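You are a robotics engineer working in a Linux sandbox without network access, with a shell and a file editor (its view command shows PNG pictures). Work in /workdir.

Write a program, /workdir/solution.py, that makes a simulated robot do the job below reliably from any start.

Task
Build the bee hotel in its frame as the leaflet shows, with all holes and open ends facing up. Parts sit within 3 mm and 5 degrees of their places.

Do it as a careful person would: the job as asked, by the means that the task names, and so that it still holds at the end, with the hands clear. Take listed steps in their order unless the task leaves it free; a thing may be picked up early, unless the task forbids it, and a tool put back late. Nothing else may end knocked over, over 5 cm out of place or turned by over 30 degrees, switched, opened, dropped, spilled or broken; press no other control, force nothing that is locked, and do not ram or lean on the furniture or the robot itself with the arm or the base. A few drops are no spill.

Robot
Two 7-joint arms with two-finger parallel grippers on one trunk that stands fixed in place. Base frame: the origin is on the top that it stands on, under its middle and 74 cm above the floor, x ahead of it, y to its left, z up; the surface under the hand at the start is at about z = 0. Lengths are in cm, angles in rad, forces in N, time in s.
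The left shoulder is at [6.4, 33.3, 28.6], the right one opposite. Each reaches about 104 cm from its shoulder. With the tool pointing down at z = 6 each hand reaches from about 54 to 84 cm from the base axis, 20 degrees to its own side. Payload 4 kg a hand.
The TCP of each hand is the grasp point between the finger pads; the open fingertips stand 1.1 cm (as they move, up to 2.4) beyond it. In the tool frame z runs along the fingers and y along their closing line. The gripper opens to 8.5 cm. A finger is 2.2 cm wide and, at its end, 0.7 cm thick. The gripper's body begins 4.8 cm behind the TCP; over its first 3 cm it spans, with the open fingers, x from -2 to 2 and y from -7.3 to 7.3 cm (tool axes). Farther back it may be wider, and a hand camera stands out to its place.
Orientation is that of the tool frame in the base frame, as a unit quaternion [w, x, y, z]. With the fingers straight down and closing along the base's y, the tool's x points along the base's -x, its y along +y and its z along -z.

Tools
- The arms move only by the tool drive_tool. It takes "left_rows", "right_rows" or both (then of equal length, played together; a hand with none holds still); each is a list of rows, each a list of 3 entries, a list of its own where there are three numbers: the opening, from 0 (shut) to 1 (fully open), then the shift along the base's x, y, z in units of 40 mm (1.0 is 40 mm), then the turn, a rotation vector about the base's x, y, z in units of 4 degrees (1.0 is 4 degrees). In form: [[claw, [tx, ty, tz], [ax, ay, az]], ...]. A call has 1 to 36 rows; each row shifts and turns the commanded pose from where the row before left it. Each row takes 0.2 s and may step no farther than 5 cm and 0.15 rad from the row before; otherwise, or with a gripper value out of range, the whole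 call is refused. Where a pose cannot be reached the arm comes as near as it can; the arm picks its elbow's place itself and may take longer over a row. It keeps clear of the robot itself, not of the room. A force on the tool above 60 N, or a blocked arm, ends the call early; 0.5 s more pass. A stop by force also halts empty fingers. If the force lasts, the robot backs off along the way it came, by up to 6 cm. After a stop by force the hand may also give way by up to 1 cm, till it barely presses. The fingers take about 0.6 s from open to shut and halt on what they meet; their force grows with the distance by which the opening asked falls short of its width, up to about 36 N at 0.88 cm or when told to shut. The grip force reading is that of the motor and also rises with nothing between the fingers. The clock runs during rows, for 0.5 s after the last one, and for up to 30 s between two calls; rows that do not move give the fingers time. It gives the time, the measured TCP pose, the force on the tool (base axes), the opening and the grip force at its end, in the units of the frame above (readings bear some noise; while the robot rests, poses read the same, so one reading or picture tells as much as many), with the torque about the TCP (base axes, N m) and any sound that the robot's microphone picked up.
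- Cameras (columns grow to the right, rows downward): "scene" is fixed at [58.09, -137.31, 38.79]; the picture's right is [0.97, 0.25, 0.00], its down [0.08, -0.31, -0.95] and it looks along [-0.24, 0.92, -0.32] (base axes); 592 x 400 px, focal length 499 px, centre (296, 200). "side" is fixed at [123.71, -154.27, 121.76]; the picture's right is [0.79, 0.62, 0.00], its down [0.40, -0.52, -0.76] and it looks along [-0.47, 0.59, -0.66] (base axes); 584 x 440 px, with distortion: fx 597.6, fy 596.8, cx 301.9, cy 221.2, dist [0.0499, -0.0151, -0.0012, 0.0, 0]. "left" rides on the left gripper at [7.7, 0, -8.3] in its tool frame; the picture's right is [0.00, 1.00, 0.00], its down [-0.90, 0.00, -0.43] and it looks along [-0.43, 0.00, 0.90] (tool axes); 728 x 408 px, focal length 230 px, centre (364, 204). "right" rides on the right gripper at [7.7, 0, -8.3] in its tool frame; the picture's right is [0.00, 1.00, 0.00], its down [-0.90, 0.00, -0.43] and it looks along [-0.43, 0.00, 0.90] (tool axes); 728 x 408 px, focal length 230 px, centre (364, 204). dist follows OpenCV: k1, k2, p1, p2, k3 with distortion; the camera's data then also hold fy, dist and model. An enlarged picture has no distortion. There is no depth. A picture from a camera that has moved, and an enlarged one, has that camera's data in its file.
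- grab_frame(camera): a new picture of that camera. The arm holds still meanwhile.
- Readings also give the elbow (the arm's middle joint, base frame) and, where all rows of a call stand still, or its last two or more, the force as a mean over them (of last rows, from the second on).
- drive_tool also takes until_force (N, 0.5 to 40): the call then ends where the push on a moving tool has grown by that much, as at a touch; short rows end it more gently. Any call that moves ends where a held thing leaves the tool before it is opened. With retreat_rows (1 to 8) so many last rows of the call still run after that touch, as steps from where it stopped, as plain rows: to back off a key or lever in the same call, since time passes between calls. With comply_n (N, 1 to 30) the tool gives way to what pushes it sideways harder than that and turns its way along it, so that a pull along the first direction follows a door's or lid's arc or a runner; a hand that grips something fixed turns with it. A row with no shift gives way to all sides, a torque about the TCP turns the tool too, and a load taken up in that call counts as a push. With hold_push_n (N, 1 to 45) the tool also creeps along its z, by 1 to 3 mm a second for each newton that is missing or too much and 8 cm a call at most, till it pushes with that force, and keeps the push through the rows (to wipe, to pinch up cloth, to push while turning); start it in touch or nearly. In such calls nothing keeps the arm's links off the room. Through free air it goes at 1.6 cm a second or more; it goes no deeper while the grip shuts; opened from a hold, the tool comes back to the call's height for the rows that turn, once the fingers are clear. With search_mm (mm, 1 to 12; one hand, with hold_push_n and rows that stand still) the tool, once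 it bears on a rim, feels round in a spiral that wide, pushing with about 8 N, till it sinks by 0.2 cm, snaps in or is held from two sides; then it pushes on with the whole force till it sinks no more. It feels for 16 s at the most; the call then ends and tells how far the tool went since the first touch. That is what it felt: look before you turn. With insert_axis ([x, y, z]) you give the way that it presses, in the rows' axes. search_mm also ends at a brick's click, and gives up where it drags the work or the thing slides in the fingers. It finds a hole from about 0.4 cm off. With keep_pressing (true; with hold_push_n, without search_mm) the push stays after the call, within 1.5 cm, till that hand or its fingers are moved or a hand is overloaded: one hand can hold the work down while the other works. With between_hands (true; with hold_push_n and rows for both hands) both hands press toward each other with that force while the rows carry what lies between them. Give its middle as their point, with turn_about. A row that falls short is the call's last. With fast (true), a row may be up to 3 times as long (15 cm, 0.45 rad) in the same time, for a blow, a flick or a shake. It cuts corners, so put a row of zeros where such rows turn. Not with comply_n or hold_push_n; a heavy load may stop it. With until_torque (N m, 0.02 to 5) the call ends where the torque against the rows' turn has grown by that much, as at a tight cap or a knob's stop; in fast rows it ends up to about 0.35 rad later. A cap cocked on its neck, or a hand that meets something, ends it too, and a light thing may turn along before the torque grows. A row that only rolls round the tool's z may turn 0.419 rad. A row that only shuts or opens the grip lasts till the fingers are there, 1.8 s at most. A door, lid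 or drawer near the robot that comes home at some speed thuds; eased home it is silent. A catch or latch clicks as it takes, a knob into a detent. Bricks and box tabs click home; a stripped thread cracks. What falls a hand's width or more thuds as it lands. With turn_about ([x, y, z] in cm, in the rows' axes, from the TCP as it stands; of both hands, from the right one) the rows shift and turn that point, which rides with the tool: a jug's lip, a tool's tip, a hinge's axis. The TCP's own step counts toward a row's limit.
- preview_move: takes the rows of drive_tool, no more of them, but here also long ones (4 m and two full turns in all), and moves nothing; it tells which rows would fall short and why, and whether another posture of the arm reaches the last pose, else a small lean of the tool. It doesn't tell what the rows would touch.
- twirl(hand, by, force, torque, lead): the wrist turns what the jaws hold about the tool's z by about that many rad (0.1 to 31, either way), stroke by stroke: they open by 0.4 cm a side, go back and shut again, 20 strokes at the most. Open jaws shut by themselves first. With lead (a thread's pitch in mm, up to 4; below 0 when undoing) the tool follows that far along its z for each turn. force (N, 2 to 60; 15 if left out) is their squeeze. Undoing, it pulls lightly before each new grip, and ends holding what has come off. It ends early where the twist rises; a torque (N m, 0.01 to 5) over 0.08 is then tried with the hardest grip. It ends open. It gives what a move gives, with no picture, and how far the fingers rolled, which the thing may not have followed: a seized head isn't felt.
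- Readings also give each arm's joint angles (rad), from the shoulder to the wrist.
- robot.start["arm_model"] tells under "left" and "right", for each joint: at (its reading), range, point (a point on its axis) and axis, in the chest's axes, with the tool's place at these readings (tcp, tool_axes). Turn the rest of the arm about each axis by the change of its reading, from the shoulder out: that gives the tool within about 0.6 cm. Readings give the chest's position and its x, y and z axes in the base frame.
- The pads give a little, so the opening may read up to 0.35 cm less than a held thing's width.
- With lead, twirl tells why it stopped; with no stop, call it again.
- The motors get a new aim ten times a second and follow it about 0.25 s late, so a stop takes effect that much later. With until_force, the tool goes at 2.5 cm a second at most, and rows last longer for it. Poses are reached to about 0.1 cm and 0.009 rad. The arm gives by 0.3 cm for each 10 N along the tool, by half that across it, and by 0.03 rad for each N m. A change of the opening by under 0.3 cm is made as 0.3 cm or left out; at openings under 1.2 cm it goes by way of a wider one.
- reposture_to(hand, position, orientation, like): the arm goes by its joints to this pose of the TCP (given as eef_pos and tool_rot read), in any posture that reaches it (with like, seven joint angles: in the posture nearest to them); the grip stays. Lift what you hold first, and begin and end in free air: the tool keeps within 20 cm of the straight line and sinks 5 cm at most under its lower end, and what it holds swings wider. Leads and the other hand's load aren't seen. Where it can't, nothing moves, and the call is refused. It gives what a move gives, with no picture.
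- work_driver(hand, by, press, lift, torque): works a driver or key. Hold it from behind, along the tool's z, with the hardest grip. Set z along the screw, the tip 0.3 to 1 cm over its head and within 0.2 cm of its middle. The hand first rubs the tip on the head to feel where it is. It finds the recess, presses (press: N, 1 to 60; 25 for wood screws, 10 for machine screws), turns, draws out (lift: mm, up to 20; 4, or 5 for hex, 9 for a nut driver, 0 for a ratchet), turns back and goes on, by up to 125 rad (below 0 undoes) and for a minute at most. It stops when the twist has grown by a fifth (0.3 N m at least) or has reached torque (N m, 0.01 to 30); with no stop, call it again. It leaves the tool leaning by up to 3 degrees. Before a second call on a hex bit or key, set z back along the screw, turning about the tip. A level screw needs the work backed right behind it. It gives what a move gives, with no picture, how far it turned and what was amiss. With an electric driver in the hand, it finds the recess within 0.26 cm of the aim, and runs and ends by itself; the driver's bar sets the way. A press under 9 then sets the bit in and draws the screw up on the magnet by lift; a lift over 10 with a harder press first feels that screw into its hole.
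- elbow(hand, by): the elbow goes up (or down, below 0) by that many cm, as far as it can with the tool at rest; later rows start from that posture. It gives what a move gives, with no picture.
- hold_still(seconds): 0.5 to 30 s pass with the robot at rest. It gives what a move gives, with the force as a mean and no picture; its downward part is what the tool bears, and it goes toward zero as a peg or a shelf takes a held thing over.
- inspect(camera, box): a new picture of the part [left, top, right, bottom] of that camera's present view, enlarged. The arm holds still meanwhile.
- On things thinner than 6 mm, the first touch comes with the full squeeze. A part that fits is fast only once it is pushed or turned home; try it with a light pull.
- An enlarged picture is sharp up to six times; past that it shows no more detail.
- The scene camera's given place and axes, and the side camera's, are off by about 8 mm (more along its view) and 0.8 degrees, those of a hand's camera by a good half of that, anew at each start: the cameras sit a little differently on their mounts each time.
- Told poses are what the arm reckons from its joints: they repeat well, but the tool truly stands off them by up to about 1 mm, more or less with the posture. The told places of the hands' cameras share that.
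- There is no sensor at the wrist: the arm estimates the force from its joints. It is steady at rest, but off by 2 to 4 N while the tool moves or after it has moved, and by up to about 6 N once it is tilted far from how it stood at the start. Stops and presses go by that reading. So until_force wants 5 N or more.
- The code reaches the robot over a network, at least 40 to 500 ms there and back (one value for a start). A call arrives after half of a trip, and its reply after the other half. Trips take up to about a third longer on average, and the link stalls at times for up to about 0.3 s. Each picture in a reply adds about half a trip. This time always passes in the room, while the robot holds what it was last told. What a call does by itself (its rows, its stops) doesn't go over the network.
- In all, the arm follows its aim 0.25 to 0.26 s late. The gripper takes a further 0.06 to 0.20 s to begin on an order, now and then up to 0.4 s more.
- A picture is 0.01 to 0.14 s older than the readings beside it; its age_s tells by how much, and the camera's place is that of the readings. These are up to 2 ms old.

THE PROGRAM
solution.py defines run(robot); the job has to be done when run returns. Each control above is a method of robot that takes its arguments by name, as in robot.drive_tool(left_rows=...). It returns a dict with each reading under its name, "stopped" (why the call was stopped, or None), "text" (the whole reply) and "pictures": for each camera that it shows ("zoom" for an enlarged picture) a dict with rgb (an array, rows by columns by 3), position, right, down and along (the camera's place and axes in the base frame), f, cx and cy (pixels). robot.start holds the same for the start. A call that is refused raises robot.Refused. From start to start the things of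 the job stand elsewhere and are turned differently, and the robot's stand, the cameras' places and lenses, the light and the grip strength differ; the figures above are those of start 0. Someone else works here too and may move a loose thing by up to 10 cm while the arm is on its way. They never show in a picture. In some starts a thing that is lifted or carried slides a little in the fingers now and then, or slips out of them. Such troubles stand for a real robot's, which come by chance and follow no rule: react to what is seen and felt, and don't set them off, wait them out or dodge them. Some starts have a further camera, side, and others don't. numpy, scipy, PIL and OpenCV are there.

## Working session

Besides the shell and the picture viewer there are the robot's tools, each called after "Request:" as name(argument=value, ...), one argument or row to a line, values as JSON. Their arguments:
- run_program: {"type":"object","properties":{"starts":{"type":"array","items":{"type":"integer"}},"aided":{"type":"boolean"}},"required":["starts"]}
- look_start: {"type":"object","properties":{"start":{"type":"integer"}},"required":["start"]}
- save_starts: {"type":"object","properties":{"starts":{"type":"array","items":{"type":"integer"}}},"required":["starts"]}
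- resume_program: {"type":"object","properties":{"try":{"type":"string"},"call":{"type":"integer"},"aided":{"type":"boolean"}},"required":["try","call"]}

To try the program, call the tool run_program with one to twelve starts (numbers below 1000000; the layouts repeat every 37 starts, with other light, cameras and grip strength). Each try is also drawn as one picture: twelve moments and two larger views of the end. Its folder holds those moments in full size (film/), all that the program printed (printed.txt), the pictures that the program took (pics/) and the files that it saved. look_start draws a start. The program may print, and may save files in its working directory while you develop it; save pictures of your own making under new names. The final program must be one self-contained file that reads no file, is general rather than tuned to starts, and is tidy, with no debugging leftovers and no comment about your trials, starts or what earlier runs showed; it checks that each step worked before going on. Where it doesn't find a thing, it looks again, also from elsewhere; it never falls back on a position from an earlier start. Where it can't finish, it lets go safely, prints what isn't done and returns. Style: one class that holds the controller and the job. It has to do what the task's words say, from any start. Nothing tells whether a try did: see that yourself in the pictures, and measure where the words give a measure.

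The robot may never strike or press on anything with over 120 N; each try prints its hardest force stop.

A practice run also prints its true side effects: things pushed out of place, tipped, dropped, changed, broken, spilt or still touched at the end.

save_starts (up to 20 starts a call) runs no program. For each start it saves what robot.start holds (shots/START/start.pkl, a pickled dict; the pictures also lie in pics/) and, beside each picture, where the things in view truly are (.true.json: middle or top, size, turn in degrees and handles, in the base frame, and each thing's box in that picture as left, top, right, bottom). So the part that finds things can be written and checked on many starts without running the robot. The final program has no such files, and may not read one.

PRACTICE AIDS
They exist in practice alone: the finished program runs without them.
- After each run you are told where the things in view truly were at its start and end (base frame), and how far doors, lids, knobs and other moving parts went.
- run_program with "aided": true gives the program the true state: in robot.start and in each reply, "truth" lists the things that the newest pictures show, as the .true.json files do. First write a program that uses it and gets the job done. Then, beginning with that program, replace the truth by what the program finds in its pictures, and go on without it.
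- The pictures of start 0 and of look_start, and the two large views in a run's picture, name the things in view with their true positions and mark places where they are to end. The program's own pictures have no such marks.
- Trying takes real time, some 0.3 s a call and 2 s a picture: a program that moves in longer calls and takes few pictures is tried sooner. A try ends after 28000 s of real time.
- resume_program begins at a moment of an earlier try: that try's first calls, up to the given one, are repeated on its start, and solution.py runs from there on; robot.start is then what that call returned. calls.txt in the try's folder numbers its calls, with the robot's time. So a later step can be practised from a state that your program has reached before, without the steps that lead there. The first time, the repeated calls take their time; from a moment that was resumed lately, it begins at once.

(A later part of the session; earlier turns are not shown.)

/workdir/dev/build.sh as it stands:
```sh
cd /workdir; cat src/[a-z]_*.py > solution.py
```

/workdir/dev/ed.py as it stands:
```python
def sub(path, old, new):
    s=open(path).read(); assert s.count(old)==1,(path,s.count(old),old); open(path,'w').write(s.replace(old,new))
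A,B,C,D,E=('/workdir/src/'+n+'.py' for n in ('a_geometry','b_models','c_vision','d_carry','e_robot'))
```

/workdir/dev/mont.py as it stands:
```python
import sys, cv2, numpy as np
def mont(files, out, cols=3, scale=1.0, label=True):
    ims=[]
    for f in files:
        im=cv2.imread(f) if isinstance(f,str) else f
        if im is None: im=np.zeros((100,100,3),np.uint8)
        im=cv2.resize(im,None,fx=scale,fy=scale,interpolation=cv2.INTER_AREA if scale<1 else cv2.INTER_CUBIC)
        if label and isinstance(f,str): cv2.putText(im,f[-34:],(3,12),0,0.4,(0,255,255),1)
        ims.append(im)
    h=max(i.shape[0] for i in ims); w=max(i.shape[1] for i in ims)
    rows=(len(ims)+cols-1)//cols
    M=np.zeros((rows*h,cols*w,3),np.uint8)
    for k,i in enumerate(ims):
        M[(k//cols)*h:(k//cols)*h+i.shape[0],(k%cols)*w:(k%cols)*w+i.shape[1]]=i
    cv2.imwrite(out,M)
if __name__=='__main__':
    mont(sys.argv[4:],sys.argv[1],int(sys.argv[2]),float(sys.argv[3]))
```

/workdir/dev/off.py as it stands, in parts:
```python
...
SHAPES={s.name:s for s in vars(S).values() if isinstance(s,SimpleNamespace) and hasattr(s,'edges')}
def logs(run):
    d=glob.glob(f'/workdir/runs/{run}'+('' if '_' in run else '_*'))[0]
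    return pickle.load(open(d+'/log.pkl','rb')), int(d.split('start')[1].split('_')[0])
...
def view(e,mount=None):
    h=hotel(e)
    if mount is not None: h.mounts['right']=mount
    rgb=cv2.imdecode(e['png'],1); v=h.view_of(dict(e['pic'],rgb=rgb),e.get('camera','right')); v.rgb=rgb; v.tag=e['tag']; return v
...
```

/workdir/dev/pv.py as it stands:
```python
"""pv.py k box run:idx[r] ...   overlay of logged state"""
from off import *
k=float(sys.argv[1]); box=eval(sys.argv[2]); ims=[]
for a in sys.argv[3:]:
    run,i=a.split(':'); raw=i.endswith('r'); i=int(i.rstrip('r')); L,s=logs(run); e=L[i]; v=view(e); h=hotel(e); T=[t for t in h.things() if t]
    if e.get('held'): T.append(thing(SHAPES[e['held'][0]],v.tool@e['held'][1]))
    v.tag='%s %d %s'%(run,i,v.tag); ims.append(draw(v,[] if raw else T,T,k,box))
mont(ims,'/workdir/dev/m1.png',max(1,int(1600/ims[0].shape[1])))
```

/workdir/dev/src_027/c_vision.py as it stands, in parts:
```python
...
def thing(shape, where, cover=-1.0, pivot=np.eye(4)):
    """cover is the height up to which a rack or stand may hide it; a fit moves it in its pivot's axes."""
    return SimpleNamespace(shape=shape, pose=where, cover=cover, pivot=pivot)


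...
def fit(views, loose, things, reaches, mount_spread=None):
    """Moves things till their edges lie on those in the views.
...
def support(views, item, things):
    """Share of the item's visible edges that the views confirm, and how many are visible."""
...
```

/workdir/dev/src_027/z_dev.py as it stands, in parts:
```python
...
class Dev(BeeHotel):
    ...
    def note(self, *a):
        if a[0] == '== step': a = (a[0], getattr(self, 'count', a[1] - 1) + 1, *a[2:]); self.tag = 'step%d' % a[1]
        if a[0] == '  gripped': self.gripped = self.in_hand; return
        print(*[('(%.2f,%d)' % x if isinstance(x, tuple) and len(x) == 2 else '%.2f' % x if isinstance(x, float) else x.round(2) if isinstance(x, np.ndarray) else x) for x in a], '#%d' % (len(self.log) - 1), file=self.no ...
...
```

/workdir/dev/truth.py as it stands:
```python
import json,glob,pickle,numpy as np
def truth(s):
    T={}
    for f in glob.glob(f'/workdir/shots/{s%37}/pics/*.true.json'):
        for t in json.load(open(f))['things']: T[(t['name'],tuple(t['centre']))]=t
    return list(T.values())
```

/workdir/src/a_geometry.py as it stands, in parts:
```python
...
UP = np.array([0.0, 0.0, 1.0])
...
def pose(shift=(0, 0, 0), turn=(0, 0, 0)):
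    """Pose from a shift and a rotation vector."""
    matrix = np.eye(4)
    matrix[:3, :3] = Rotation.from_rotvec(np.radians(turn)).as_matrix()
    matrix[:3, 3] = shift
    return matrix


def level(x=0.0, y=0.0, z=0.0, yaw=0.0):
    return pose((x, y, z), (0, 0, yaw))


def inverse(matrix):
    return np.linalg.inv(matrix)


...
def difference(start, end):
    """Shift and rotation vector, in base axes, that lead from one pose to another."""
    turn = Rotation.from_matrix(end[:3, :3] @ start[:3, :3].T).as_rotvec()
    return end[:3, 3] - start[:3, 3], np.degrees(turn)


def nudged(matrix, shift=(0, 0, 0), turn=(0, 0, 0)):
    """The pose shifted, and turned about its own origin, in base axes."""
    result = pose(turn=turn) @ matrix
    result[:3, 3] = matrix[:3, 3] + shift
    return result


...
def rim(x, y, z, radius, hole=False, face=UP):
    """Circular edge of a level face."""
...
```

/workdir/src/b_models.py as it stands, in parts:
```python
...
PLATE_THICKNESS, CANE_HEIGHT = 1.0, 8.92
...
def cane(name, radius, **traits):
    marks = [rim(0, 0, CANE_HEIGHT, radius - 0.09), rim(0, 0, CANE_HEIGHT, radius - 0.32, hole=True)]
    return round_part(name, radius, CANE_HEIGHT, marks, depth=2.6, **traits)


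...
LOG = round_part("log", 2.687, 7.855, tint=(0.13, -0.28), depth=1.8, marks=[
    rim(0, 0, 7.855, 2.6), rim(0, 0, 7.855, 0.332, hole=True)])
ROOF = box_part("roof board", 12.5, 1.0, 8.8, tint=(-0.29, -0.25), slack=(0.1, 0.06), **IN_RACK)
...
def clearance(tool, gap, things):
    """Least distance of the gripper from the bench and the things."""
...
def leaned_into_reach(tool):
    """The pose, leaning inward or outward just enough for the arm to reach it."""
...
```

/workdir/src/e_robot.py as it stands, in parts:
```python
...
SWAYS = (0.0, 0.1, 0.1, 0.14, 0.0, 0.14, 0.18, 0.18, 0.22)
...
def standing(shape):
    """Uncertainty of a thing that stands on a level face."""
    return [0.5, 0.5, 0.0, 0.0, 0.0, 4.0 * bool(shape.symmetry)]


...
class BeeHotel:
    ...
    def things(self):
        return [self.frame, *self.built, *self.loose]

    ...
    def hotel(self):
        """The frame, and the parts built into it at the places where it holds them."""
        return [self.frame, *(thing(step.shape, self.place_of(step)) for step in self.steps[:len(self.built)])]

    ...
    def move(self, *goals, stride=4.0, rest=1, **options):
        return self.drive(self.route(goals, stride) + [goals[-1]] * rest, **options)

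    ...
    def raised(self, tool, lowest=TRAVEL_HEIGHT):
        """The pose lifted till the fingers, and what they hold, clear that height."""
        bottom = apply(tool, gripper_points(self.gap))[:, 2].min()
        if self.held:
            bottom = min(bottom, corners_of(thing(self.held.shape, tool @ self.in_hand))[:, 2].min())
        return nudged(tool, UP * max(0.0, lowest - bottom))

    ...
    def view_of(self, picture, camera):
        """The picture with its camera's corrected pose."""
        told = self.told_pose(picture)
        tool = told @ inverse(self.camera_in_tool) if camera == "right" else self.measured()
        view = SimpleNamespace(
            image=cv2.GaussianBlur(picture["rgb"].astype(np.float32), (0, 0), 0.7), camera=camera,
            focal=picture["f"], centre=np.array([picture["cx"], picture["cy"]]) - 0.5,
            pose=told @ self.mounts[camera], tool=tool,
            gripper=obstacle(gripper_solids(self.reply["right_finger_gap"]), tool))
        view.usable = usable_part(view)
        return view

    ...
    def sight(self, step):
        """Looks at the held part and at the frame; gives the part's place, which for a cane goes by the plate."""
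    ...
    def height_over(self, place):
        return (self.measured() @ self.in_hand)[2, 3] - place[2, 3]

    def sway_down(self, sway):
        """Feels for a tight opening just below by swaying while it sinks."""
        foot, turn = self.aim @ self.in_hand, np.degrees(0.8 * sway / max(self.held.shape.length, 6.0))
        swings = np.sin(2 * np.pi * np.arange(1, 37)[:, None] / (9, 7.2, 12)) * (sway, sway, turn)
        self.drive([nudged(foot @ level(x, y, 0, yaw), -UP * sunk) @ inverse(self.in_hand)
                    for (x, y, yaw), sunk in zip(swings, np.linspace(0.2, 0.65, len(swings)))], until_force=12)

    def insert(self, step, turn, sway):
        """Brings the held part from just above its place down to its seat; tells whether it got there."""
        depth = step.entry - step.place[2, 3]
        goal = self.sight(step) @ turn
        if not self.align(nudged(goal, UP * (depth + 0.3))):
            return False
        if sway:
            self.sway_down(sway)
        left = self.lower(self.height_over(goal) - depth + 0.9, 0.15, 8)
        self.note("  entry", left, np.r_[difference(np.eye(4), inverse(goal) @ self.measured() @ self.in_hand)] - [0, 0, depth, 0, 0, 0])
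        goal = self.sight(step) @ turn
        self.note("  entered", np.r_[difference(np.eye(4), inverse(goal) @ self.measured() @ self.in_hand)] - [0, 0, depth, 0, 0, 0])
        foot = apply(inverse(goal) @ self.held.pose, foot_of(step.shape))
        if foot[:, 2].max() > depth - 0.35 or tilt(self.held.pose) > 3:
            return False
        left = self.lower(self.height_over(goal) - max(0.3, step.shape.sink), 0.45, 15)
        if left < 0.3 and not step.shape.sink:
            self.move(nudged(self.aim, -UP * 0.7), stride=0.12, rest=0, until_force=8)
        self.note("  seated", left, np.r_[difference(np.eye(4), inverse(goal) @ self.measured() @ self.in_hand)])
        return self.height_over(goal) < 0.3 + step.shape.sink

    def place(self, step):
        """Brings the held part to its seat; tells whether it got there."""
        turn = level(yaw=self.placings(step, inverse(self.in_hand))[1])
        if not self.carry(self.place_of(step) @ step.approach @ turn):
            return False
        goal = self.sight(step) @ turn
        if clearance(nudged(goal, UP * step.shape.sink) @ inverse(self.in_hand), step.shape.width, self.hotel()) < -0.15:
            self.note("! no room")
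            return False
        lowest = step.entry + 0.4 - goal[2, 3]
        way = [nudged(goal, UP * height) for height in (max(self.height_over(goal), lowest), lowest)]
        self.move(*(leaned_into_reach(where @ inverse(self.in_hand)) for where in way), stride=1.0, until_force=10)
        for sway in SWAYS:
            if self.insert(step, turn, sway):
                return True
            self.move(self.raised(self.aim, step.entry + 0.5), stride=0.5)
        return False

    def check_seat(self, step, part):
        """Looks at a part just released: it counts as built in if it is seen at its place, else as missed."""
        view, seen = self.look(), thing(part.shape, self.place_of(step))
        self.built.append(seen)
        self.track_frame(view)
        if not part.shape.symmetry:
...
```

```bash
cd /workdir/dev; cat > e5.py <<'EOF'
from ed import *
sub(B,"rim(0, 0, 7.855, 2.6)","rim(0, 0, 7.8, 2.7)")
sub(B,"radius - 0.09), rim(0, 0, CANE_HEIGHT, radius - 0.32","radius - 0.07), rim(0, 0, CANE_HEIGHT, radius - 0.33")
sub(E,'''        goal = self.sight(step) @ turn
        if clearance(nudged(goal, UP * step.shape.sink) @ inverse(self.in_hand), step.shape.width, self.hotel()) < -0.15:
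            self.note("! no room")
            return False
        lowest = step.entry + 0.4 - goal[2, 3]
        way = [nudged(goal, UP * height) for height in (max(self.height_over(goal), lowest), lowest)]
        self.move(*(leaned_into_reach(where @ inverse(self.in_hand)) for where in way), stride=1.0, until_force=10)
        for sway in SWAYS:
            if self.insert(step, turn, sway):
                return True
            self.move(self.raised(self.aim, step.entry + 0.5), stride=0.5)
        return False
''','''        for sway in SWAYS:
            place = self.sight(step)
            tool = nudged(place, UP * step.shape.sink) @ turn @ inverse(self.in_hand)
            if clearance(tool, step.shape.width, self.hotel()) < -0.15:
                self.note("! no room")
                return False
            if self.hover(step, place, turn) and self.insert(step, turn, sway):
                return True
            self.move(self.raised(nudged(self.aim, UP), step.entry + 0.5), stride=0.5)
        return False
''')
sub(E,'''    def sway_down(self, sway):''','''    def hover(self, step, place, turn):
        """Brings the held part down, and in from the side if it must, to just above its place; tells whether it got there."""
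        lowest, beside = step.entry + 0.4 - place[2, 3], place @ step.approach
        way = [(beside, max(self.height_over(place), lowest)), (beside, lowest), (place, lowest)]
        tools = [nudged(where, UP * height) @ turn @ inverse(self.in_hand) for where, height in way]
        self.move(*map(leaned_into_reach, tools), stride=1.0, until_force=10)
        self.note("! hover stopped", difference(self.aim, tools[-1])[0]) if self.reply["stopped"] else 0
        return np.linalg.norm(difference(self.aim, tools[-1])[0]) < 0.6

    def sway_down(self, sway):''')
EOF
python3 e5.py; sh build.sh; python3 pv.py 2.6 "(180,40,560,300)" 029_start87:111 029_start87:111r
```

```text
(no output)
```

View /workdir/dev/m1.png

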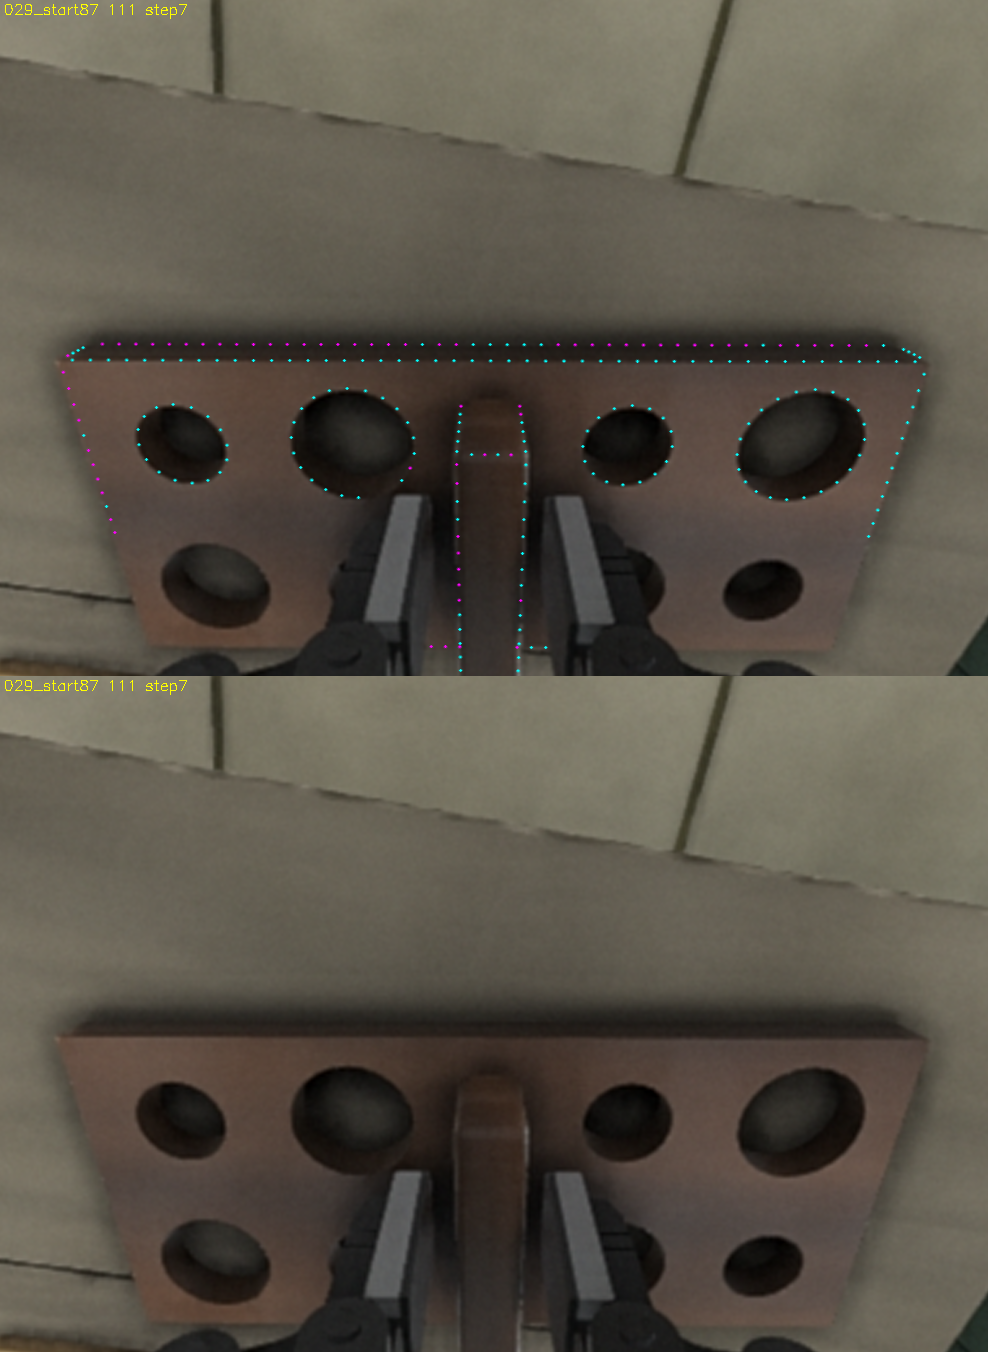

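```bash
cd /workdir/dev; cat > t39.py <<'EOF'
from off import *
import re
print([ (int(cv2.imread(f'/workdir/shots/{s}/pics/000_right.png').mean()),int(cv2.imread(f'/workdir/shots/{s}/pics/000_scene.png').mean())) for s in range(20)])
rng=np.random.default_rng(0)
for run in ('029_start87','029_start88'):
    L,s=logs(run); txt=open(f'/workdir/runs/{run}/notes.txt').read(); R={1:[],1.4:[],1.8:[]}; means=[]
    for name,i in re.findall(r'seen (\D+) \[.*#(\d+)',txt):
        i=int(i); shape=SHAPES[name]; h=hotel(L[i+1]); h2=hotel(L[i]); v=view(L[i]); P=min([p for p in h.loose+h2.loose if p.shape is shape],key=lambda p:np.linalg.norm((p.pose-v.tool)[:2,3]))
        T=[t for t in h2.things() if np.linalg.norm((t.pose-P.pose)[:2,3])>1]; im=v.image; means.append(im.mean()); d=rng.normal(0,3,2)
        for g in R:
            v.image=im*g; r=[]
            for off in ((0,0),d):
                p=thing(shape,level(*off)@P.pose,shape.holder-.1); fit([v],[(p,standing(shape))],T,(0.4,0.3,0.2,0.12)); r.append(support([v],p,T)[0])
            R[g].append(r)
    print(run,np.percentile(means,[0,50,100]).round())
    for g,r in R.items(): r=np.array(r); print(g,np.sort(r[:,0])[:6].round(2),r[:,0].mean().round(2),'false',np.sort(r[:,1])[-5:].round(2),r[:,1].mean().round(2))
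EOF
python3 t39.py
```

```text
[(124, 128), (99, 130), (102, 102), (125, 130), (97, 101), (104, 106), (115, 124), (111, 109), (107, 110), (101, 110), (137, 133), (139, 137), (113, 107), (87, 109), (108, 118), (110, 108), (123, 157), (112, 111), (137, 133), (131, 117)]
029_start87 [69. 81. 91.]
1 [0.73 0.83 0.86 0.87 0.89 0.9 ] 0.95 false [0.47 0.49 0.52 0.61 0.64] 0.25
1.4 [0.79 0.84 0.88 0.89 0.9  0.91] 0.95 false [0.51 0.55 0.59 0.61 0.65] 0.29
1.8 [0.82 0.85 0.88 0.88 0.9  0.91] 0.96 false [0.55 0.57 0.62 0.63 0.7 ] 0.32
029_start88 [ 76.  99. 140.]
1 [0.74 0.78 0.81 0.82 0.87 0.87] 0.92 false [0.51 0.51 0.55 0.64 0.71] 0.27
1.4 [0.78 0.8  0.83 0.85 0.88 0.88] 0.93 false [0.5  0.51 0.55 0.6  0.72] 0.3
1.8 [0.8  0.81 0.84 0.85 0.88 0.88] 0.93 false [0.54 0.55 0.56 0.67 0.73] 0.34
```

```bash
cd /workdir/dev; cat > e6.py <<'EOF'
from ed import *
sub(E,'''        """The picture with its camera's corrected pose."""
''','''        """The picture, brightened if it is dim, with its camera's corrected pose."""
        image = cv2.GaussianBlur(picture["rgb"].astype(np.float32), (0, 0), 0.7)
''')
sub(E,'''image=cv2.GaussianBlur(picture["rgb"].astype(np.float32), (0, 0), 0.7), camera=camera,''','''image=image * 105 / np.clip(image.mean(), 50, 105), camera=camera,''')
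EOF
python3 e6.py; sh build.sh; python3 -c "
from off import *
L,s=logs('029_start87'); v=view(L[20]); print(v.image.dtype,v.image.mean(), np.__version__)"
```

```text
float32 105.0 2.3.5
```

Request:
run_program(
  starts=[93,111,112,113,114,115,116,117,118,119],
)

```text
start 93: the program ran to its end; ended at 1189 s after 618 calls; force stops 0; side effects: none; picture: runs/030_start93/film.png
truly, at the start (base frame, cm): grooved shelf board middle [41.5, -79.0, 3.6], turned 90.0 degrees; plain shelf board middle [36.5, -79.0, 3.6], turned 90.0 degrees; divider board middle [46.5, -83.7, 3.6], turned 90.0 degrees; drilled block middle [23.0, -24.5, 3.7], turned -42.0 degrees; roof board middle [31.5, -79.0, 5.0], turned 90.0 degrees; divider board middle [46.5, -74.3, 3.6], turned 90.0 degrees; drilled block middle [56.5, -31.5, 3.7], turned -102.0 degrees; roof board middle [26.5, -79.0, 5.0], turned 90.0 degrees; lacewing block middle [57.7, -23.0, 3.7], turned -37.0 degrees; cane plate middle [55.6, -84.6, 1.7], turned -76.0 degrees; thick bamboo cane middle [42.6, -5.7, 4.5], turned 119.0 degrees; thin bamboo cane middle [29.0, -29.5, 4.5], turned 90.0 degrees; thin bamboo cane middle [35.0, -23.7, 4.5], turned 90.0 degrees; thick bamboo cane middle [44.8, -27.5, 4.5], turned 33.0 degrees; thick bamboo cane middle [18.4, -13.6, 4.5], turned 50.0 degrees; thin bamboo cane middle [29.0, -17.9, 4.5], turned 90.0 degrees
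truly, at the end (base frame, cm): grooved shelf board middle [46.4, -49.0, 4.2], turned 90.0 degrees; plain shelf board middle [37.8, -48.9, 4.2], turned 90.0 degrees; divider board middle [49.4, -46.0, 4.2], turned -179.0 degrees; drilled block middle [49.3, -43.1, 4.9], turned -90.0 degrees; roof board middle [33.1, -55.5, 5.6], turned 125.0 degrees; divider board middle [49.4, -51.9, 4.2], turned -179.0 degrees; drilled block middle [49.4, -54.9, 4.9], turned 90.0 degrees; roof board middle [33.1, -42.6, 5.6], turned -125.0 degrees; lacewing block middle [49.4, -48.9, 4.9], turned -90.0 degrees; cane plate middle [42.3, -49.0, 7.3], turned -90.0 degrees; thick bamboo cane middle [44.0, -46.2, 5.7], turned -2.0 degrees; thin bamboo cane middle [40.4, -46.3, 5.7], turned -15.0 degrees; thin bamboo cane middle [44.1, -51.9, 5.7], turned -14.0 degrees; thick bamboo cane middle [40.3, -51.9, 5.7], turned -57.0 degrees; thick bamboo cane middle [40.4, -42.7, 5.7], turned -10.0 degrees; thin bamboo cane middle [40.5, -55.3, 5.7], turned 14.0 degrees
The bee hotel is built.

start 111: the program ran to its end; ended at 1356 s after 619 calls; force stops 0; side effects: none; picture: runs/030_start111/film.png
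truly, at the start (base frame, cm): grooved shelf board middle [41.5, -79.0, 3.6], turned 90.0 degrees; plain shelf board middle [36.5, -79.0, 3.6], turned 90.0 degrees; divider board middle [46.5, -83.7, 3.6], turned 90.0 degrees; drilled block middle [17.6, -18.2, 3.7], turned 24.0 degrees; roof board middle [31.5, -79.0, 5.0], turned 90.0 degrees; divider board middle [46.5, -74.3, 3.6], turned 90.0 degrees; drilled block middle [18.5, -42.2, 3.7], turned -82.0 degrees; roof board middle [26.5, -79.0, 5.0], turned 90.0 degrees; lacewing block middle [49.1, -19.5, 3.7], turned -154.0 degrees; cane plate middle [55.7, -80.1, 1.7], turned 87.0 degrees; thick bamboo cane middle [42.3, -29.8, 4.5], turned -79.0 degrees; thin bamboo cane middle [29.0, -29.5, 4.5], turned 90.0 degrees; thin bamboo cane middle [35.0, -23.7, 4.5], turned 90.0 degrees; thick bamboo cane middle [24.3, -19.0, 4.5], turned -38.0 degrees; thick bamboo cane middle [58.9, -10.6, 4.5], turned 53.0 degrees; thin bamboo cane middle [29.0, -17.9, 4.5], turned 90.0 degrees
truly, at the end (base frame, cm): grooved shelf board middle [46.2, -49.0, 4.2], turned 90.0 degrees; plain shelf board middle [37.6, -48.9, 4.2], turned 90.0 degrees; divider board middle [49.3, -46.0, 4.2], turned 180.0 degrees; drilled block middle [49.2, -54.8, 4.9], turned -90.0 degrees; roof board middle [32.8, -55.2, 5.6], turned 124.0 degrees; divider board middle [49.2, -51.9, 4.2], turned -180.0 degrees; drilled block middle [49.2, -43.1, 4.9], turned -90.0 degrees; roof board middle [33.0, -42.5, 5.6], turned -126.0 degrees; lacewing block middle [49.3, -49.0, 4.9], turned 90.0 degrees; cane plate middle [42.0, -48.9, 7.3], turned 90.0 degrees; thick bamboo cane middle [40.2, -51.7, 5.7], turned -154.0 degrees; thin bamboo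 cane middle [40.2, -46.2, 5.7], turned -15.0 degrees; thin bamboo cane middle [43.8, -51.8, 5.7], turned -15.0 degrees; thick bamboo cane middle [43.8, -46.2, 5.7], turned -173.0 degrees; thick bamboo cane middle [40.1, -42.6, 5.7], turned 22.0 degrees; thin bamboo cane middle [40.2, -55.3, 5.7], turned 14.0 degrees
The bee hotel is built.

start 112: the program ran to its end; ended at 1487 s after 618 calls; force stops 0; side effects: none; picture: runs/030_start112/film.png
truly, at the start (base frame, cm): grooved shelf board middle [41.5, -79.0, 3.6], turned 90.0 degrees; plain shelf board middle [36.5, -79.0, 3.6], turned 90.0 degrees; divider board middle [46.5, -83.7, 3.6], turned 90.0 degrees; drilled block middle [22.4, -41.8, 3.7], turned -54.0 degrees; roof board middle [31.5, -79.0, 5.0], turned 90.0 degrees; divider board middle [46.5, -74.3, 3.6], turned 90.0 degrees; drilled block middle [42.9, -17.5, 3.7], turned -143.0 degrees; roof board middle [26.5, -79.0, 5.0], turned 90.0 degrees; lacewing block middle [18.8, -24.5, 3.7], turned -101.0 degrees; cane plate middle [56.0, -72.7, 1.7], turned 91.0 degrees; thick bamboo cane middle [13.9, -42.9, 4.5], turned -22.0 degrees; thin bamboo cane middle [29.0, -29.5, 4.5], turned 90.0 degrees; thin bamboo cane middle [35.0, -23.7, 4.5], turned 90.0 degrees; thick bamboo cane middle [60.6, -15.6, 4.5], turned 109.0 degrees; thick bamboo cane middle [52.9, -19.4, 4.5], turned -109.0 degrees; thin bamboo cane middle [29.0, -17.9, 4.5], turned 90.0 degrees
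truly, at the end (base frame, cm): grooved shelf board middle [46.5, -49.0, 4.2], turned 90.0 degrees; plain shelf board middle [37.9, -49.0, 4.2], turned 90.0 degrees; divider board middle [49.4, -46.1, 4.2], turned 180.0 degrees; drilled block middle [49.4, -43.1, 4.9], turned -91.0 degrees; roof board middle [33.0, -55.3, 5.6], turned 125.0 degrees; divider board middle [49.4, -52.0, 4.2], turned 180.0 degrees; drilled block middle [49.4, -54.8, 4.9], turned 90.0 degrees; roof board middle [33.1, -42.5, 5.6], turned -125.0 degrees; lacewing block middle [49.4, -49.0, 4.9], turned 90.0 degrees; cane plate middle [42.3, -49.0, 7.3], turned 90.0 degrees; thick bamboo cane middle [44.2, -55.4, 5.7], turned 53.0 degrees; thin bamboo cane middle [40.5, -46.3, 5.7], turned -14.0 degrees; thin bamboo cane middle [44.2, -51.9, 5.7], turned -15.0 degrees; thick bamboo cane middle [44.1, -46.3, 5.7], turned 5.0 degrees; thick bamboo cane middle [40.4, -51.8, 5.7], turned 160.0 degrees; thin bamboo cane middle [40.4, -55.3, 5.7], turned -75.0 degrees
The bee hotel is built.

start 113: the program ran to its end; ended at 1563 s after 647 calls; force stops 0; side effects: none; picture: runs/030_start113/film.png
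truly, at the start (base frame, cm): grooved shelf board middle [31.5, -79.0, 3.6], turned 90.0 degrees; plain shelf board middle [26.5, -79.0, 3.6], turned 90.0 degrees; divider board middle [36.5, -83.7, 3.6], turned 90.0 degrees; drilled block middle [15.4, -2.6, 3.7], turned -135.0 degrees; roof board middle [21.5, -79.0, 5.0], turned 90.0 degrees; divider board middle [36.5, -74.3, 3.6], turned 90.0 degrees; drilled block middle [35.6, -30.2, 3.7], turned -88.0 degrees; roof board middle [16.5, -79.0, 5.0], turned 90.0 degrees; lacewing block middle [35.7, -22.4, 3.7], turned -126.0 degrees; cane plate middle [45.5, -74.4, 1.7], turned -94.0 degrees; thick bamboo cane middle [15.0, -11.9, 4.5], turned 11.0 degrees; thin bamboo cane middle [19.0, -29.5, 4.5], turned 90.0 degrees; thin bamboo cane middle [25.0, -23.7, 4.5], turned 90.0 degrees; thick bamboo cane middle [31.7, -8.3, 4.5], turned -127.0 degrees; thick bamboo cane middle [46.8, -26.4, 4.5], turned 171.0 degrees; thin bamboo cane middle [19.0, -17.9, 4.5], turned 90.0 degrees
truly, at the end (base frame, cm): grooved shelf board middle [36.4, -49.0, 4.2], turned 90.0 degrees; plain shelf board middle [27.8, -49.0, 4.2], turned 90.0 degrees; divider board middle [39.3, -46.1, 4.2], turned -179.0 degrees; drilled block middle [39.3, -43.1, 4.9], turned 90.0 degrees; roof board middle [23.0, -55.4, 5.6], turned 125.0 degrees; divider board middle [39.3, -51.9, 4.2], turned -180.0 degrees; drilled block middle [39.3, -54.8, 4.9], turned 90.0 degrees; roof board middle [23.0, -42.5, 5.6], turned -125.0 degrees; lacewing block middle [39.3, -49.0, 4.9], turned 90.0 degrees; cane plate middle [32.2, -49.1, 7.3], turned -90.0 degrees; thick bamboo cane middle [30.5, -42.7, 5.7], turned -35.0 degrees; thin bamboo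 cane middle [34.1, -42.8, 5.7], turned -12.0 degrees; thin bamboo cane middle [34.1, -51.8, 5.7], turned -31.0 degrees; thick bamboo cane middle [34.0, -46.2, 5.7], turned 98.0 degrees; thick bamboo cane middle [30.3, -51.8, 5.7], turned 80.0 degrees; thin bamboo cane middle [30.4, -55.3, 5.7], turned 90.0 degrees
the thin cane slipped out of the fingers; looking for it
The bee hotel is built.

start 114: the program ran to its end; ended at 1415 s after 641 calls; force stops 0; side effects: none; picture: runs/030_start114/film.png
truly, at the start (base frame, cm): grooved shelf board middle [41.5, -79.0, 3.6], turned 90.0 degrees; plain shelf board middle [36.5, -79.0, 3.6], turned 90.0 degrees; divider board middle [46.5, -83.7, 3.6], turned 90.0 degrees; drilled block middle [15.4, -36.4, 3.7], turned -127.0 degrees; roof board middle [31.5, -79.0, 5.0], turned 90.0 degrees; divider board middle [46.5, -74.3, 3.6], turned 90.0 degrees; drilled block middle [23.1, -16.5, 3.7], turned 95.0 degrees; roof board middle [26.5, -79.0, 5.0], turned 90.0 degrees; lacewing block middle [44.1, -0.9, 3.7], turned 153.0 degrees; cane plate middle [55.7, -84.7, 1.7], turned -97.0 degrees; thick bamboo cane middle [20.1, -59.3, 4.5], turned -57.0 degrees; thin bamboo cane middle [29.0, -29.5, 4.5], turned 90.0 degrees; thin bamboo cane middle [35.0, -23.7, 4.5], turned 90.0 degrees; thick bamboo cane middle [42.4, -19.1, 4.5], turned 113.0 degrees; thick bamboo cane middle [48.9, -31.2, 4.5], turned 149.0 degrees; thin bamboo cane middle [29.0, -17.9, 4.5], turned 90.0 degrees
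truly, at the end (base frame, cm): grooved shelf board middle [46.4, -48.8, 4.2], turned 91.0 degrees; plain shelf board middle [37.9, -48.9, 4.2], turned 90.0 degrees; divider board middle [49.3, -45.9, 4.2], turned -179.0 degrees; drilled block middle [49.4, -42.9, 4.9], turned -89.0 degrees; roof board middle [33.1, -55.4, 5.6], turned 125.0 degrees; divider board middle [49.4, -51.7, 4.2], turned -180.0 degrees; drilled block middle [49.4, -54.7, 4.9], turned 91.0 degrees; roof board middle [33.0, -42.5, 5.6], turned -125.0 degrees; lacewing block middle [49.5, -48.9, 4.9], turned 91.0 degrees; cane plate middle [42.2, -48.9, 7.3], turned -89.0 degrees; thick bamboo cane middle [40.2, -42.6, 5.7], turned -86.0 degrees; thin bamboo cane middle [40.3, -46.2, 5.7], turned -14.0 degrees; thin bamboo cane middle [44.1, -51.7, 5.7], turned -12.0 degrees; thick bamboo cane middle [44.0, -46.1, 5.7], turned 9.0 degrees; thick bamboo cane middle [40.3, -51.7, 5.7], turned 75.0 degrees; thin bamboo cane middle [40.5, -55.2, 5.7], turned 15.0 degrees
the plain shelf slipped out of the fingers; looking for it
The bee hotel is built.

start 115: the program ran to its end; ended at 1183 s after 618 calls; force stops 0; side effects: none; picture: runs/030_start115/film.png
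truly, at the start (base frame, cm): grooved shelf board middle [41.5, -79.0, 3.6], turned 90.0 degrees; plain shelf board middle [36.5, -79.0, 3.6], turned 90.0 degrees; divider board middle [46.5, -83.7, 3.6], turned 90.0 degrees; drilled block middle [42.8, -23.7, 3.7], turned -2.0 degrees; roof board middle [31.5, -79.0, 5.0], turned 90.0 degrees; divider board middle [46.5, -74.3, 3.6], turned 90.0 degrees; drilled block middle [41.4, -15.6, 3.7], turned -138.0 degrees; roof board middle [26.5, -79.0, 5.0], turned 90.0 degrees; lacewing block middle [20.2, -12.5, 3.7], turned 171.0 degrees; cane plate middle [56.6, -74.2, 1.7], turned 91.0 degrees; thick bamboo cane middle [52.7, -21.8, 4.5], turned 62.0 degrees; thin bamboo cane middle [29.0, -29.5, 4.5], turned 90.0 degrees; thin bamboo cane middle [35.0, -23.7, 4.5], turned 90.0 degrees; thick bamboo cane middle [13.8, -33.1, 4.5], turned -112.0 degrees; thick bamboo cane middle [54.6, -33.4, 4.5], turned 99.0 degrees; thin bamboo cane middle [29.0, -17.9, 4.5], turned 90.0 degrees
truly, at the end (base frame, cm): grooved shelf board middle [46.4, -49.0, 4.2], turned 90.0 degrees; plain shelf board middle [37.7, -48.9, 4.2], turned 90.0 degrees; divider board middle [49.4, -46.0, 4.2], turned -180.0 degrees; drilled block middle [49.3, -43.2, 4.9], turned -89.0 degrees; roof board middle [33.0, -55.4, 5.6], turned 125.0 degrees; divider board middle [49.3, -51.9, 4.2], turned -180.0 degrees; drilled block middle [49.3, -54.7, 4.9], turned -90.0 degrees; roof board middle [33.0, -42.6, 5.6], turned -125.0 degrees; lacewing block middle [49.3, -48.9, 4.9], turned 90.0 degrees; cane plate middle [42.2, -48.9, 7.3], turned 90.0 degrees; thick bamboo cane middle [40.3, -42.6, 5.7], turned 47.0 degrees; thin bamboo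 cane middle [40.4, -46.1, 5.7], turned -15.0 degrees; thin bamboo cane middle [44.1, -51.7, 5.7], turned -14.0 degrees; thick bamboo cane middle [44.0, -55.3, 5.7], turned -157.0 degrees; thick bamboo cane middle [44.0, -46.1, 5.7], turned 9.0 degrees; thin bamboo cane middle [40.4, -55.2, 5.7], turned 104.0 degrees
The bee hotel is built.

start 116: the program ran to its end; ended at 1206 s after 641 calls; force stops 0; side effects: none; picture: runs/030_start116/film.png
truly, at the start (base frame, cm): grooved shelf board middle [41.5, -79.0, 3.6], turned 90.0 degrees; plain shelf board middle [36.5, -79.0, 3.6], turned 90.0 degrees; divider board middle [46.5, -83.7, 3.6], turned 90.0 degrees; drilled block middle [46.0, -23.7, 3.7], turned -127.0 degrees; roof board middle [31.5, -79.0, 5.0], turned 90.0 degrees; divider board middle [46.5, -74.3, 3.6], turned 90.0 degrees; drilled block middle [24.0, -3.4, 3.7], turned -126.0 degrees; roof board middle [26.5, -79.0, 5.0], turned 90.0 degrees; lacewing block middle [41.4, -14.4, 3.7], turned -46.0 degrees; cane plate middle [57.4, -79.2, 1.7], turned -92.0 degrees; thick bamboo cane middle [57.4, -38.6, 4.5], turned -79.0 degrees; thin bamboo cane middle [29.0, -29.5, 4.5], turned 90.0 degrees; thin bamboo cane middle [35.0, -23.7, 4.5], turned 90.0 degrees; thick bamboo cane middle [38.6, -3.2, 4.5], turned 143.0 degrees; thick bamboo cane middle [23.6, -38.2, 4.5], turned 82.0 degrees; thin bamboo cane middle [29.0, -17.9, 4.5], turned 90.0 degrees
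truly, at the end (base frame, cm): grooved shelf board middle [46.5, -49.1, 4.2], turned 90.0 degrees; plain shelf board middle [37.9, -49.2, 4.2], turned 90.0 degrees; divider board middle [49.5, -46.2, 4.2], turned -180.0 degrees; drilled block middle [49.5, -55.0, 4.9], turned -90.0 degrees; roof board middle [33.1, -55.6, 5.6], turned 125.0 degrees; divider board middle [49.5, -52.1, 4.2], turned -180.0 degrees; drilled block middle [49.4, -43.2, 4.9], turned 91.0 degrees; roof board middle [33.1, -42.7, 5.6], turned -125.0 degrees; lacewing block middle [49.5, -49.1, 4.9], turned -90.0 degrees; cane plate middle [42.3, -49.2, 7.3], turned -90.0 degrees; thick bamboo cane middle [40.5, -52.0, 5.7], turned -155.0 degrees; thin bamboo cane middle [40.5, -46.5, 5.7], turned -14.0 degrees; thin bamboo cane middle [44.2, -52.1, 5.7], turned -15.0 degrees; thick bamboo cane middle [44.2, -46.5, 5.7], turned 8.0 degrees; thick bamboo cane middle [44.2, -55.5, 5.7], turned 112.0 degrees; thin bamboo cane middle [40.5, -55.5, 5.7], turned 15.0 degrees
The bee hotel is built.

start 117: the program ran to its end; ended at 1428 s after 652 calls; force stops 0; side effects: none; picture: runs/030_start117/film.png
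truly, at the start (base frame, cm): grooved shelf board middle [36.5, -84.0, 3.6], turned 90.0 degrees; plain shelf board middle [31.5, -84.0, 3.6], turned 90.0 degrees; divider board middle [41.5, -88.7, 3.6], turned 90.0 degrees; drilled block middle [17.6, -33.2, 3.7], turned 79.0 degrees; roof board middle [26.5, -84.0, 5.0], turned 90.0 degrees; divider board middle [41.5, -79.3, 3.6], turned 90.0 degrees; drilled block middle [34.6, -6.6, 3.7], turned -67.0 degrees; roof board middle [21.5, -84.0, 5.0], turned 90.0 degrees; lacewing block middle [11.7, -21.1, 3.7], turned -120.0 degrees; cane plate middle [51.5, -77.6, 1.7], turned 99.0 degrees; thick bamboo cane middle [15.4, -42.4, 4.5], turned -160.0 degrees; thin bamboo cane middle [24.0, -34.5, 4.5], turned 90.0 degrees; thin bamboo cane middle [30.0, -28.7, 4.5], turned 90.0 degrees; thick bamboo cane middle [34.0, -33.9, 4.5], turned -135.0 degrees; thick bamboo cane middle [40.0, -25.8, 4.5], turned -64.0 degrees; thin bamboo cane middle [24.0, -22.9, 4.5], turned 90.0 degrees
truly, at the end (base frame, cm): grooved shelf board middle [41.4, -54.1, 4.2], turned 90.0 degrees; plain shelf board middle [32.8, -54.1, 4.2], turned 90.0 degrees; divider board middle [44.4, -51.1, 4.2], turned -180.0 degrees; drilled block middle [44.3, -48.2, 4.9], turned 90.0 degrees; roof board middle [28.0, -60.5, 5.6], turned 125.0 degrees; divider board middle [44.3, -57.0, 4.2], turned -180.0 degrees; drilled block middle [44.3, -60.0, 4.9], turned -90.0 degrees; roof board middle [28.0, -47.6, 5.6], turned -125.0 degrees; lacewing block middle [44.4, -54.1, 4.9], turned 89.0 degrees; cane plate middle [37.2, -54.1, 7.3], turned 90.0 degrees; thick bamboo cane middle [39.1, -60.4, 5.7], turned -85.0 degrees; thin bamboo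 cane middle [39.1, -47.8, 5.7], turned 45.0 degrees; thin bamboo cane middle [35.4, -51.3, 5.7], turned -15.0 degrees; thick bamboo cane middle [35.3, -57.0, 5.7], turned 150.0 degrees; thick bamboo cane middle [39.0, -51.4, 5.7], turned -169.0 degrees; thin bamboo cane middle [35.4, -60.5, 5.7], turned -30.0 degrees
The bee hotel is built.

start 118: the program ran to its end; ended at 1221 s after 614 calls; force stops 0; side effects: none; picture: runs/030_start118/film.png
truly, at the start (base frame, cm): grooved shelf board middle [41.5, -79.0, 3.6], turned 90.0 degrees; plain shelf board middle [36.5, -79.0, 3.6], turned 90.0 degrees; divider board middle [46.5, -83.7, 3.6], turned 90.0 degrees; drilled block middle [58.2, -39.4, 3.7], turned 52.0 degrees; roof board middle [31.5, -79.0, 5.0], turned 90.0 degrees; divider board middle [46.5, -74.3, 3.6], turned 90.0 degrees; drilled block middle [19.5, -24.1, 3.7], turned -31.0 degrees; roof board middle [26.5, -79.0, 5.0], turned 90.0 degrees; lacewing block middle [41.2, -20.6, 3.7], turned -102.0 degrees; cane plate middle [55.7, -82.6, 1.7], turned 96.0 degrees; thick bamboo cane middle [35.0, -7.9, 4.5], turned -16.0 degrees; thin bamboo cane middle [29.0, -29.5, 4.5], turned 90.0 degrees; thin bamboo cane middle [35.0, -23.7, 4.5], turned 90.0 degrees; thick bamboo cane middle [43.9, -9.2, 4.5], turned 57.0 degrees; thick bamboo cane middle [12.5, -28.6, 4.5], turned -166.0 degrees; thin bamboo cane middle [29.0, -17.9, 4.5], turned 90.0 degrees
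truly, at the end (base frame, cm): grooved shelf board middle [46.3, -49.0, 4.2], turned 90.0 degrees; plain shelf board middle [37.8, -49.0, 4.2], turned 90.0 degrees; divider board middle [49.3, -46.0, 4.2], turned -180.0 degrees; drilled block middle [49.3, -54.8, 4.9], turned 90.0 degrees; roof board middle [32.9, -55.4, 5.6], turned 125.0 degrees; divider board middle [49.4, -51.8, 4.2], turned -180.0 degrees; drilled block middle [49.2, -43.1, 4.9], turned -90.0 degrees; roof board middle [32.9, -42.6, 5.6], turned -125.0 degrees; lacewing block middle [49.3, -48.8, 4.9], turned 90.0 degrees; cane plate middle [42.1, -49.0, 7.3], turned 90.0 degrees; thick bamboo cane middle [43.9, -46.2, 5.7], turned -166.0 degrees; thin bamboo cane middle [40.3, -46.1, 5.7], turned -15.0 degrees; thin bamboo cane middle [44.0, -51.7, 5.7], turned -14.0 degrees; thick bamboo cane middle [40.2, -51.8, 5.7], turned -48.0 degrees; thick bamboo cane middle [44.0, -55.3, 5.7], turned 119.0 degrees; thin bamboo cane middle [40.3, -55.3, 5.7], turned 15.0 degrees
The bee hotel is built.

start 119: the program ran to its end; ended at 1369 s after 637 calls; force stops 0; side effects: none; picture: runs/030_start119/film.png
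truly, at the start (base frame, cm): grooved shelf board middle [41.5, -79.0, 3.6], turned 90.0 degrees; plain shelf board middle [36.5, -79.0, 3.6], turned 90.0 degrees; divider board middle [46.5, -83.7, 3.6], turned 90.0 degrees; drilled block middle [57.6, -37.9, 3.7], turned -77.0 degrees; roof board middle [31.5, -79.0, 5.0], turned 90.0 degrees; divider board middle [46.5, -74.3, 3.6], turned 90.0 degrees; drilled block middle [42.7, -2.7, 3.7], turned 152.0 degrees; roof board middle [26.5, -79.0, 5.0], turned 90.0 degrees; lacewing block middle [16.9, -21.7, 3.7], turned 96.0 degrees; cane plate middle [54.9, -74.7, 1.7], turned -109.0 degrees; thick bamboo cane middle [38.9, -26.5, 4.5], turned 177.0 degrees; thin bamboo cane middle [29.0, -29.5, 4.5], turned 90.0 degrees; thin bamboo cane middle [35.0, -23.7, 4.5], turned 90.0 degrees; thick bamboo cane middle [10.2, -39.9, 4.5], turned 9.0 degrees; thick bamboo cane middle [23.1, -24.7, 4.5], turned 119.0 degrees; thin bamboo cane middle [29.0, -17.9, 4.5], turned 90.0 degrees
truly, at the end (base frame, cm): grooved shelf board middle [46.4, -49.0, 4.2], turned 90.0 degrees; plain shelf board middle [37.8, -48.9, 4.2], turned 90.0 degrees; divider board middle [49.3, -46.1, 4.2], turned -180.0 degrees; drilled block middle [49.4, -54.8, 4.9], turned -89.0 degrees; roof board middle [33.0, -55.5, 5.6], turned 125.0 degrees; divider board middle [49.3, -51.9, 4.2], turned -180.0 degrees; drilled block middle [49.3, -43.1, 4.9], turned 90.0 degrees; roof board middle [33.0, -42.7, 5.6], turned -125.0 degrees; lacewing block middle [49.4, -49.0, 4.9], turned -90.0 degrees; cane plate middle [42.2, -49.1, 7.3], turned -90.0 degrees; thick bamboo cane middle [40.3, -51.9, 5.7], turned 102.0 degrees; thin bamboo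 cane middle [40.4, -46.3, 5.7], turned -14.0 degrees; thin bamboo cane middle [44.0, -51.9, 5.7], turned -14.0 degrees; thick bamboo cane middle [44.1, -55.4, 5.7], turned 26.0 degrees; thick bamboo cane middle [44.0, -46.3, 5.7], turned 0.0 degrees; thin bamboo cane middle [40.4, -55.4, 5.7], turned 15.0 degrees
The bee hotel is built.
```

```bash
cd /workdir/dev; cp -r ../src src_030; python3 rep.py 030 | cut -c1-100 | grep -v "in hand" | head -70; python3 rep.py 030 | grep "in hand" | grep "(0.[0-5]" | cut -c1-100 | head
```

```text
##### 93
2  entry 0.67 [-0.04 -0.03 -0.23 0.2 -0.03 0.17] #48
##### 111
5 ! unwind [ 1. 0.46 1.88 2.36 -0.52 1.01 -1.86] #85
##### 112
0  entry 0.81 [-0.02 0.02 -0.09 0.05 -0.06 0.02] #20
7  seen cane plate [-0.04 0.02 -0.09] (0.71,256) #121
##### 113
7  seen cane plate [-0.02 -0.03 0.03] (0.74,255) #115
12  lost in path of 49 foot [ 31.2 -17.78 2.59] #178
12 LOST ST [ 31.17 -17.91  11.3 ] #178
12 STOP stopped in row 2 (right hand): the held thing left the tool; the commanded pose is now the m
##### 114
0  entry 0.82 [-0.02 -0.03 -0.07 0.22 0.08 -0.09] #20
1  lost in path of 10 foot [ 36.69 -76.01 2.46] #39
1 LOST OST [ 36.64 -76.08   9.05] #39
5 ! unwind [ 1.37 0.69 2.22 2.47 -0.58 1.2 -1.57] #101
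##### 115
2  entry 0.71 [-0.07 -0.01 -0.19 0.09 0.07 -0.06] #48
7  seen cane plate [-0.05 0.02 0.03] (0.72,254) #117
17  entry 0.97 [-0.02 -0.07 0.07 -0.16 0.09 -0.02] #263
##### 116
0  entry 0.65 [-0. -0.02 -0.25 0.08 0.9 -0.23] #26
##### 117
0  entry 0.80 [-0.02 -0.07 -0.1 -0.01 0.1 -0.15] #20
##### 118
##### 119
None  search 37.00 thick cane #20
11  seen thick cane [ 0.16 -0.05 0. ] (0.68,95) #174
11  seen thick cane [ 0.07 -0.19 0. ] (0.63,95) #175
```

```bash
cd /workdir/dev; head -8 ../runs/030_start119/notes.txt | cut -c1-140; awk '/== step 11/,/way/' ../runs/030_start119/notes.txt | cut -c1-140; python3 pv.py 2 "(130,20,600,330)" 030_start119:174 030_start119:175
```

```text
scene [ 0.09 -0.29  0.27  0.67  0.24 -0.64] (0.96,13) #12
  search 37.00 thick cane #20
  locate thick cane [ 10.26 -39.99   4.5 ] [0. 0. 1.] 0.97 #20
  locate thick cane [ 10.14 -40.02   4.57] [0. 0. 1.] 0.95 #24
== step 0 t 132.10 #24
pick grooved shelf 1.71 [ 41.68 -79.02   0.6 ] [ 58.23 -52.21   6.04 142.44   0.     0.  ] #24
  seen grooved shelf [-0.02  0.11 -0.15] (0.99,128) #25
  seen grooved shelf [-0.01  0.03  0.05] (0.95,97) #26
== step 11 t 797.20 #173
pick thick cane 12.19 [ 10.14 -40.02   0.11] [  8.62 -59.55   9.05 178.68   0.76  32.99] #173
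  seen thick cane [ 0.16 -0.05  0.  ] (0.68,95) #174
  seen thick cane [ 0.07 -0.19  0.  ] (0.63,95) #175
    gap 2.40 #175
  way [(41, 8.5), (6, 8.5)] #175
```

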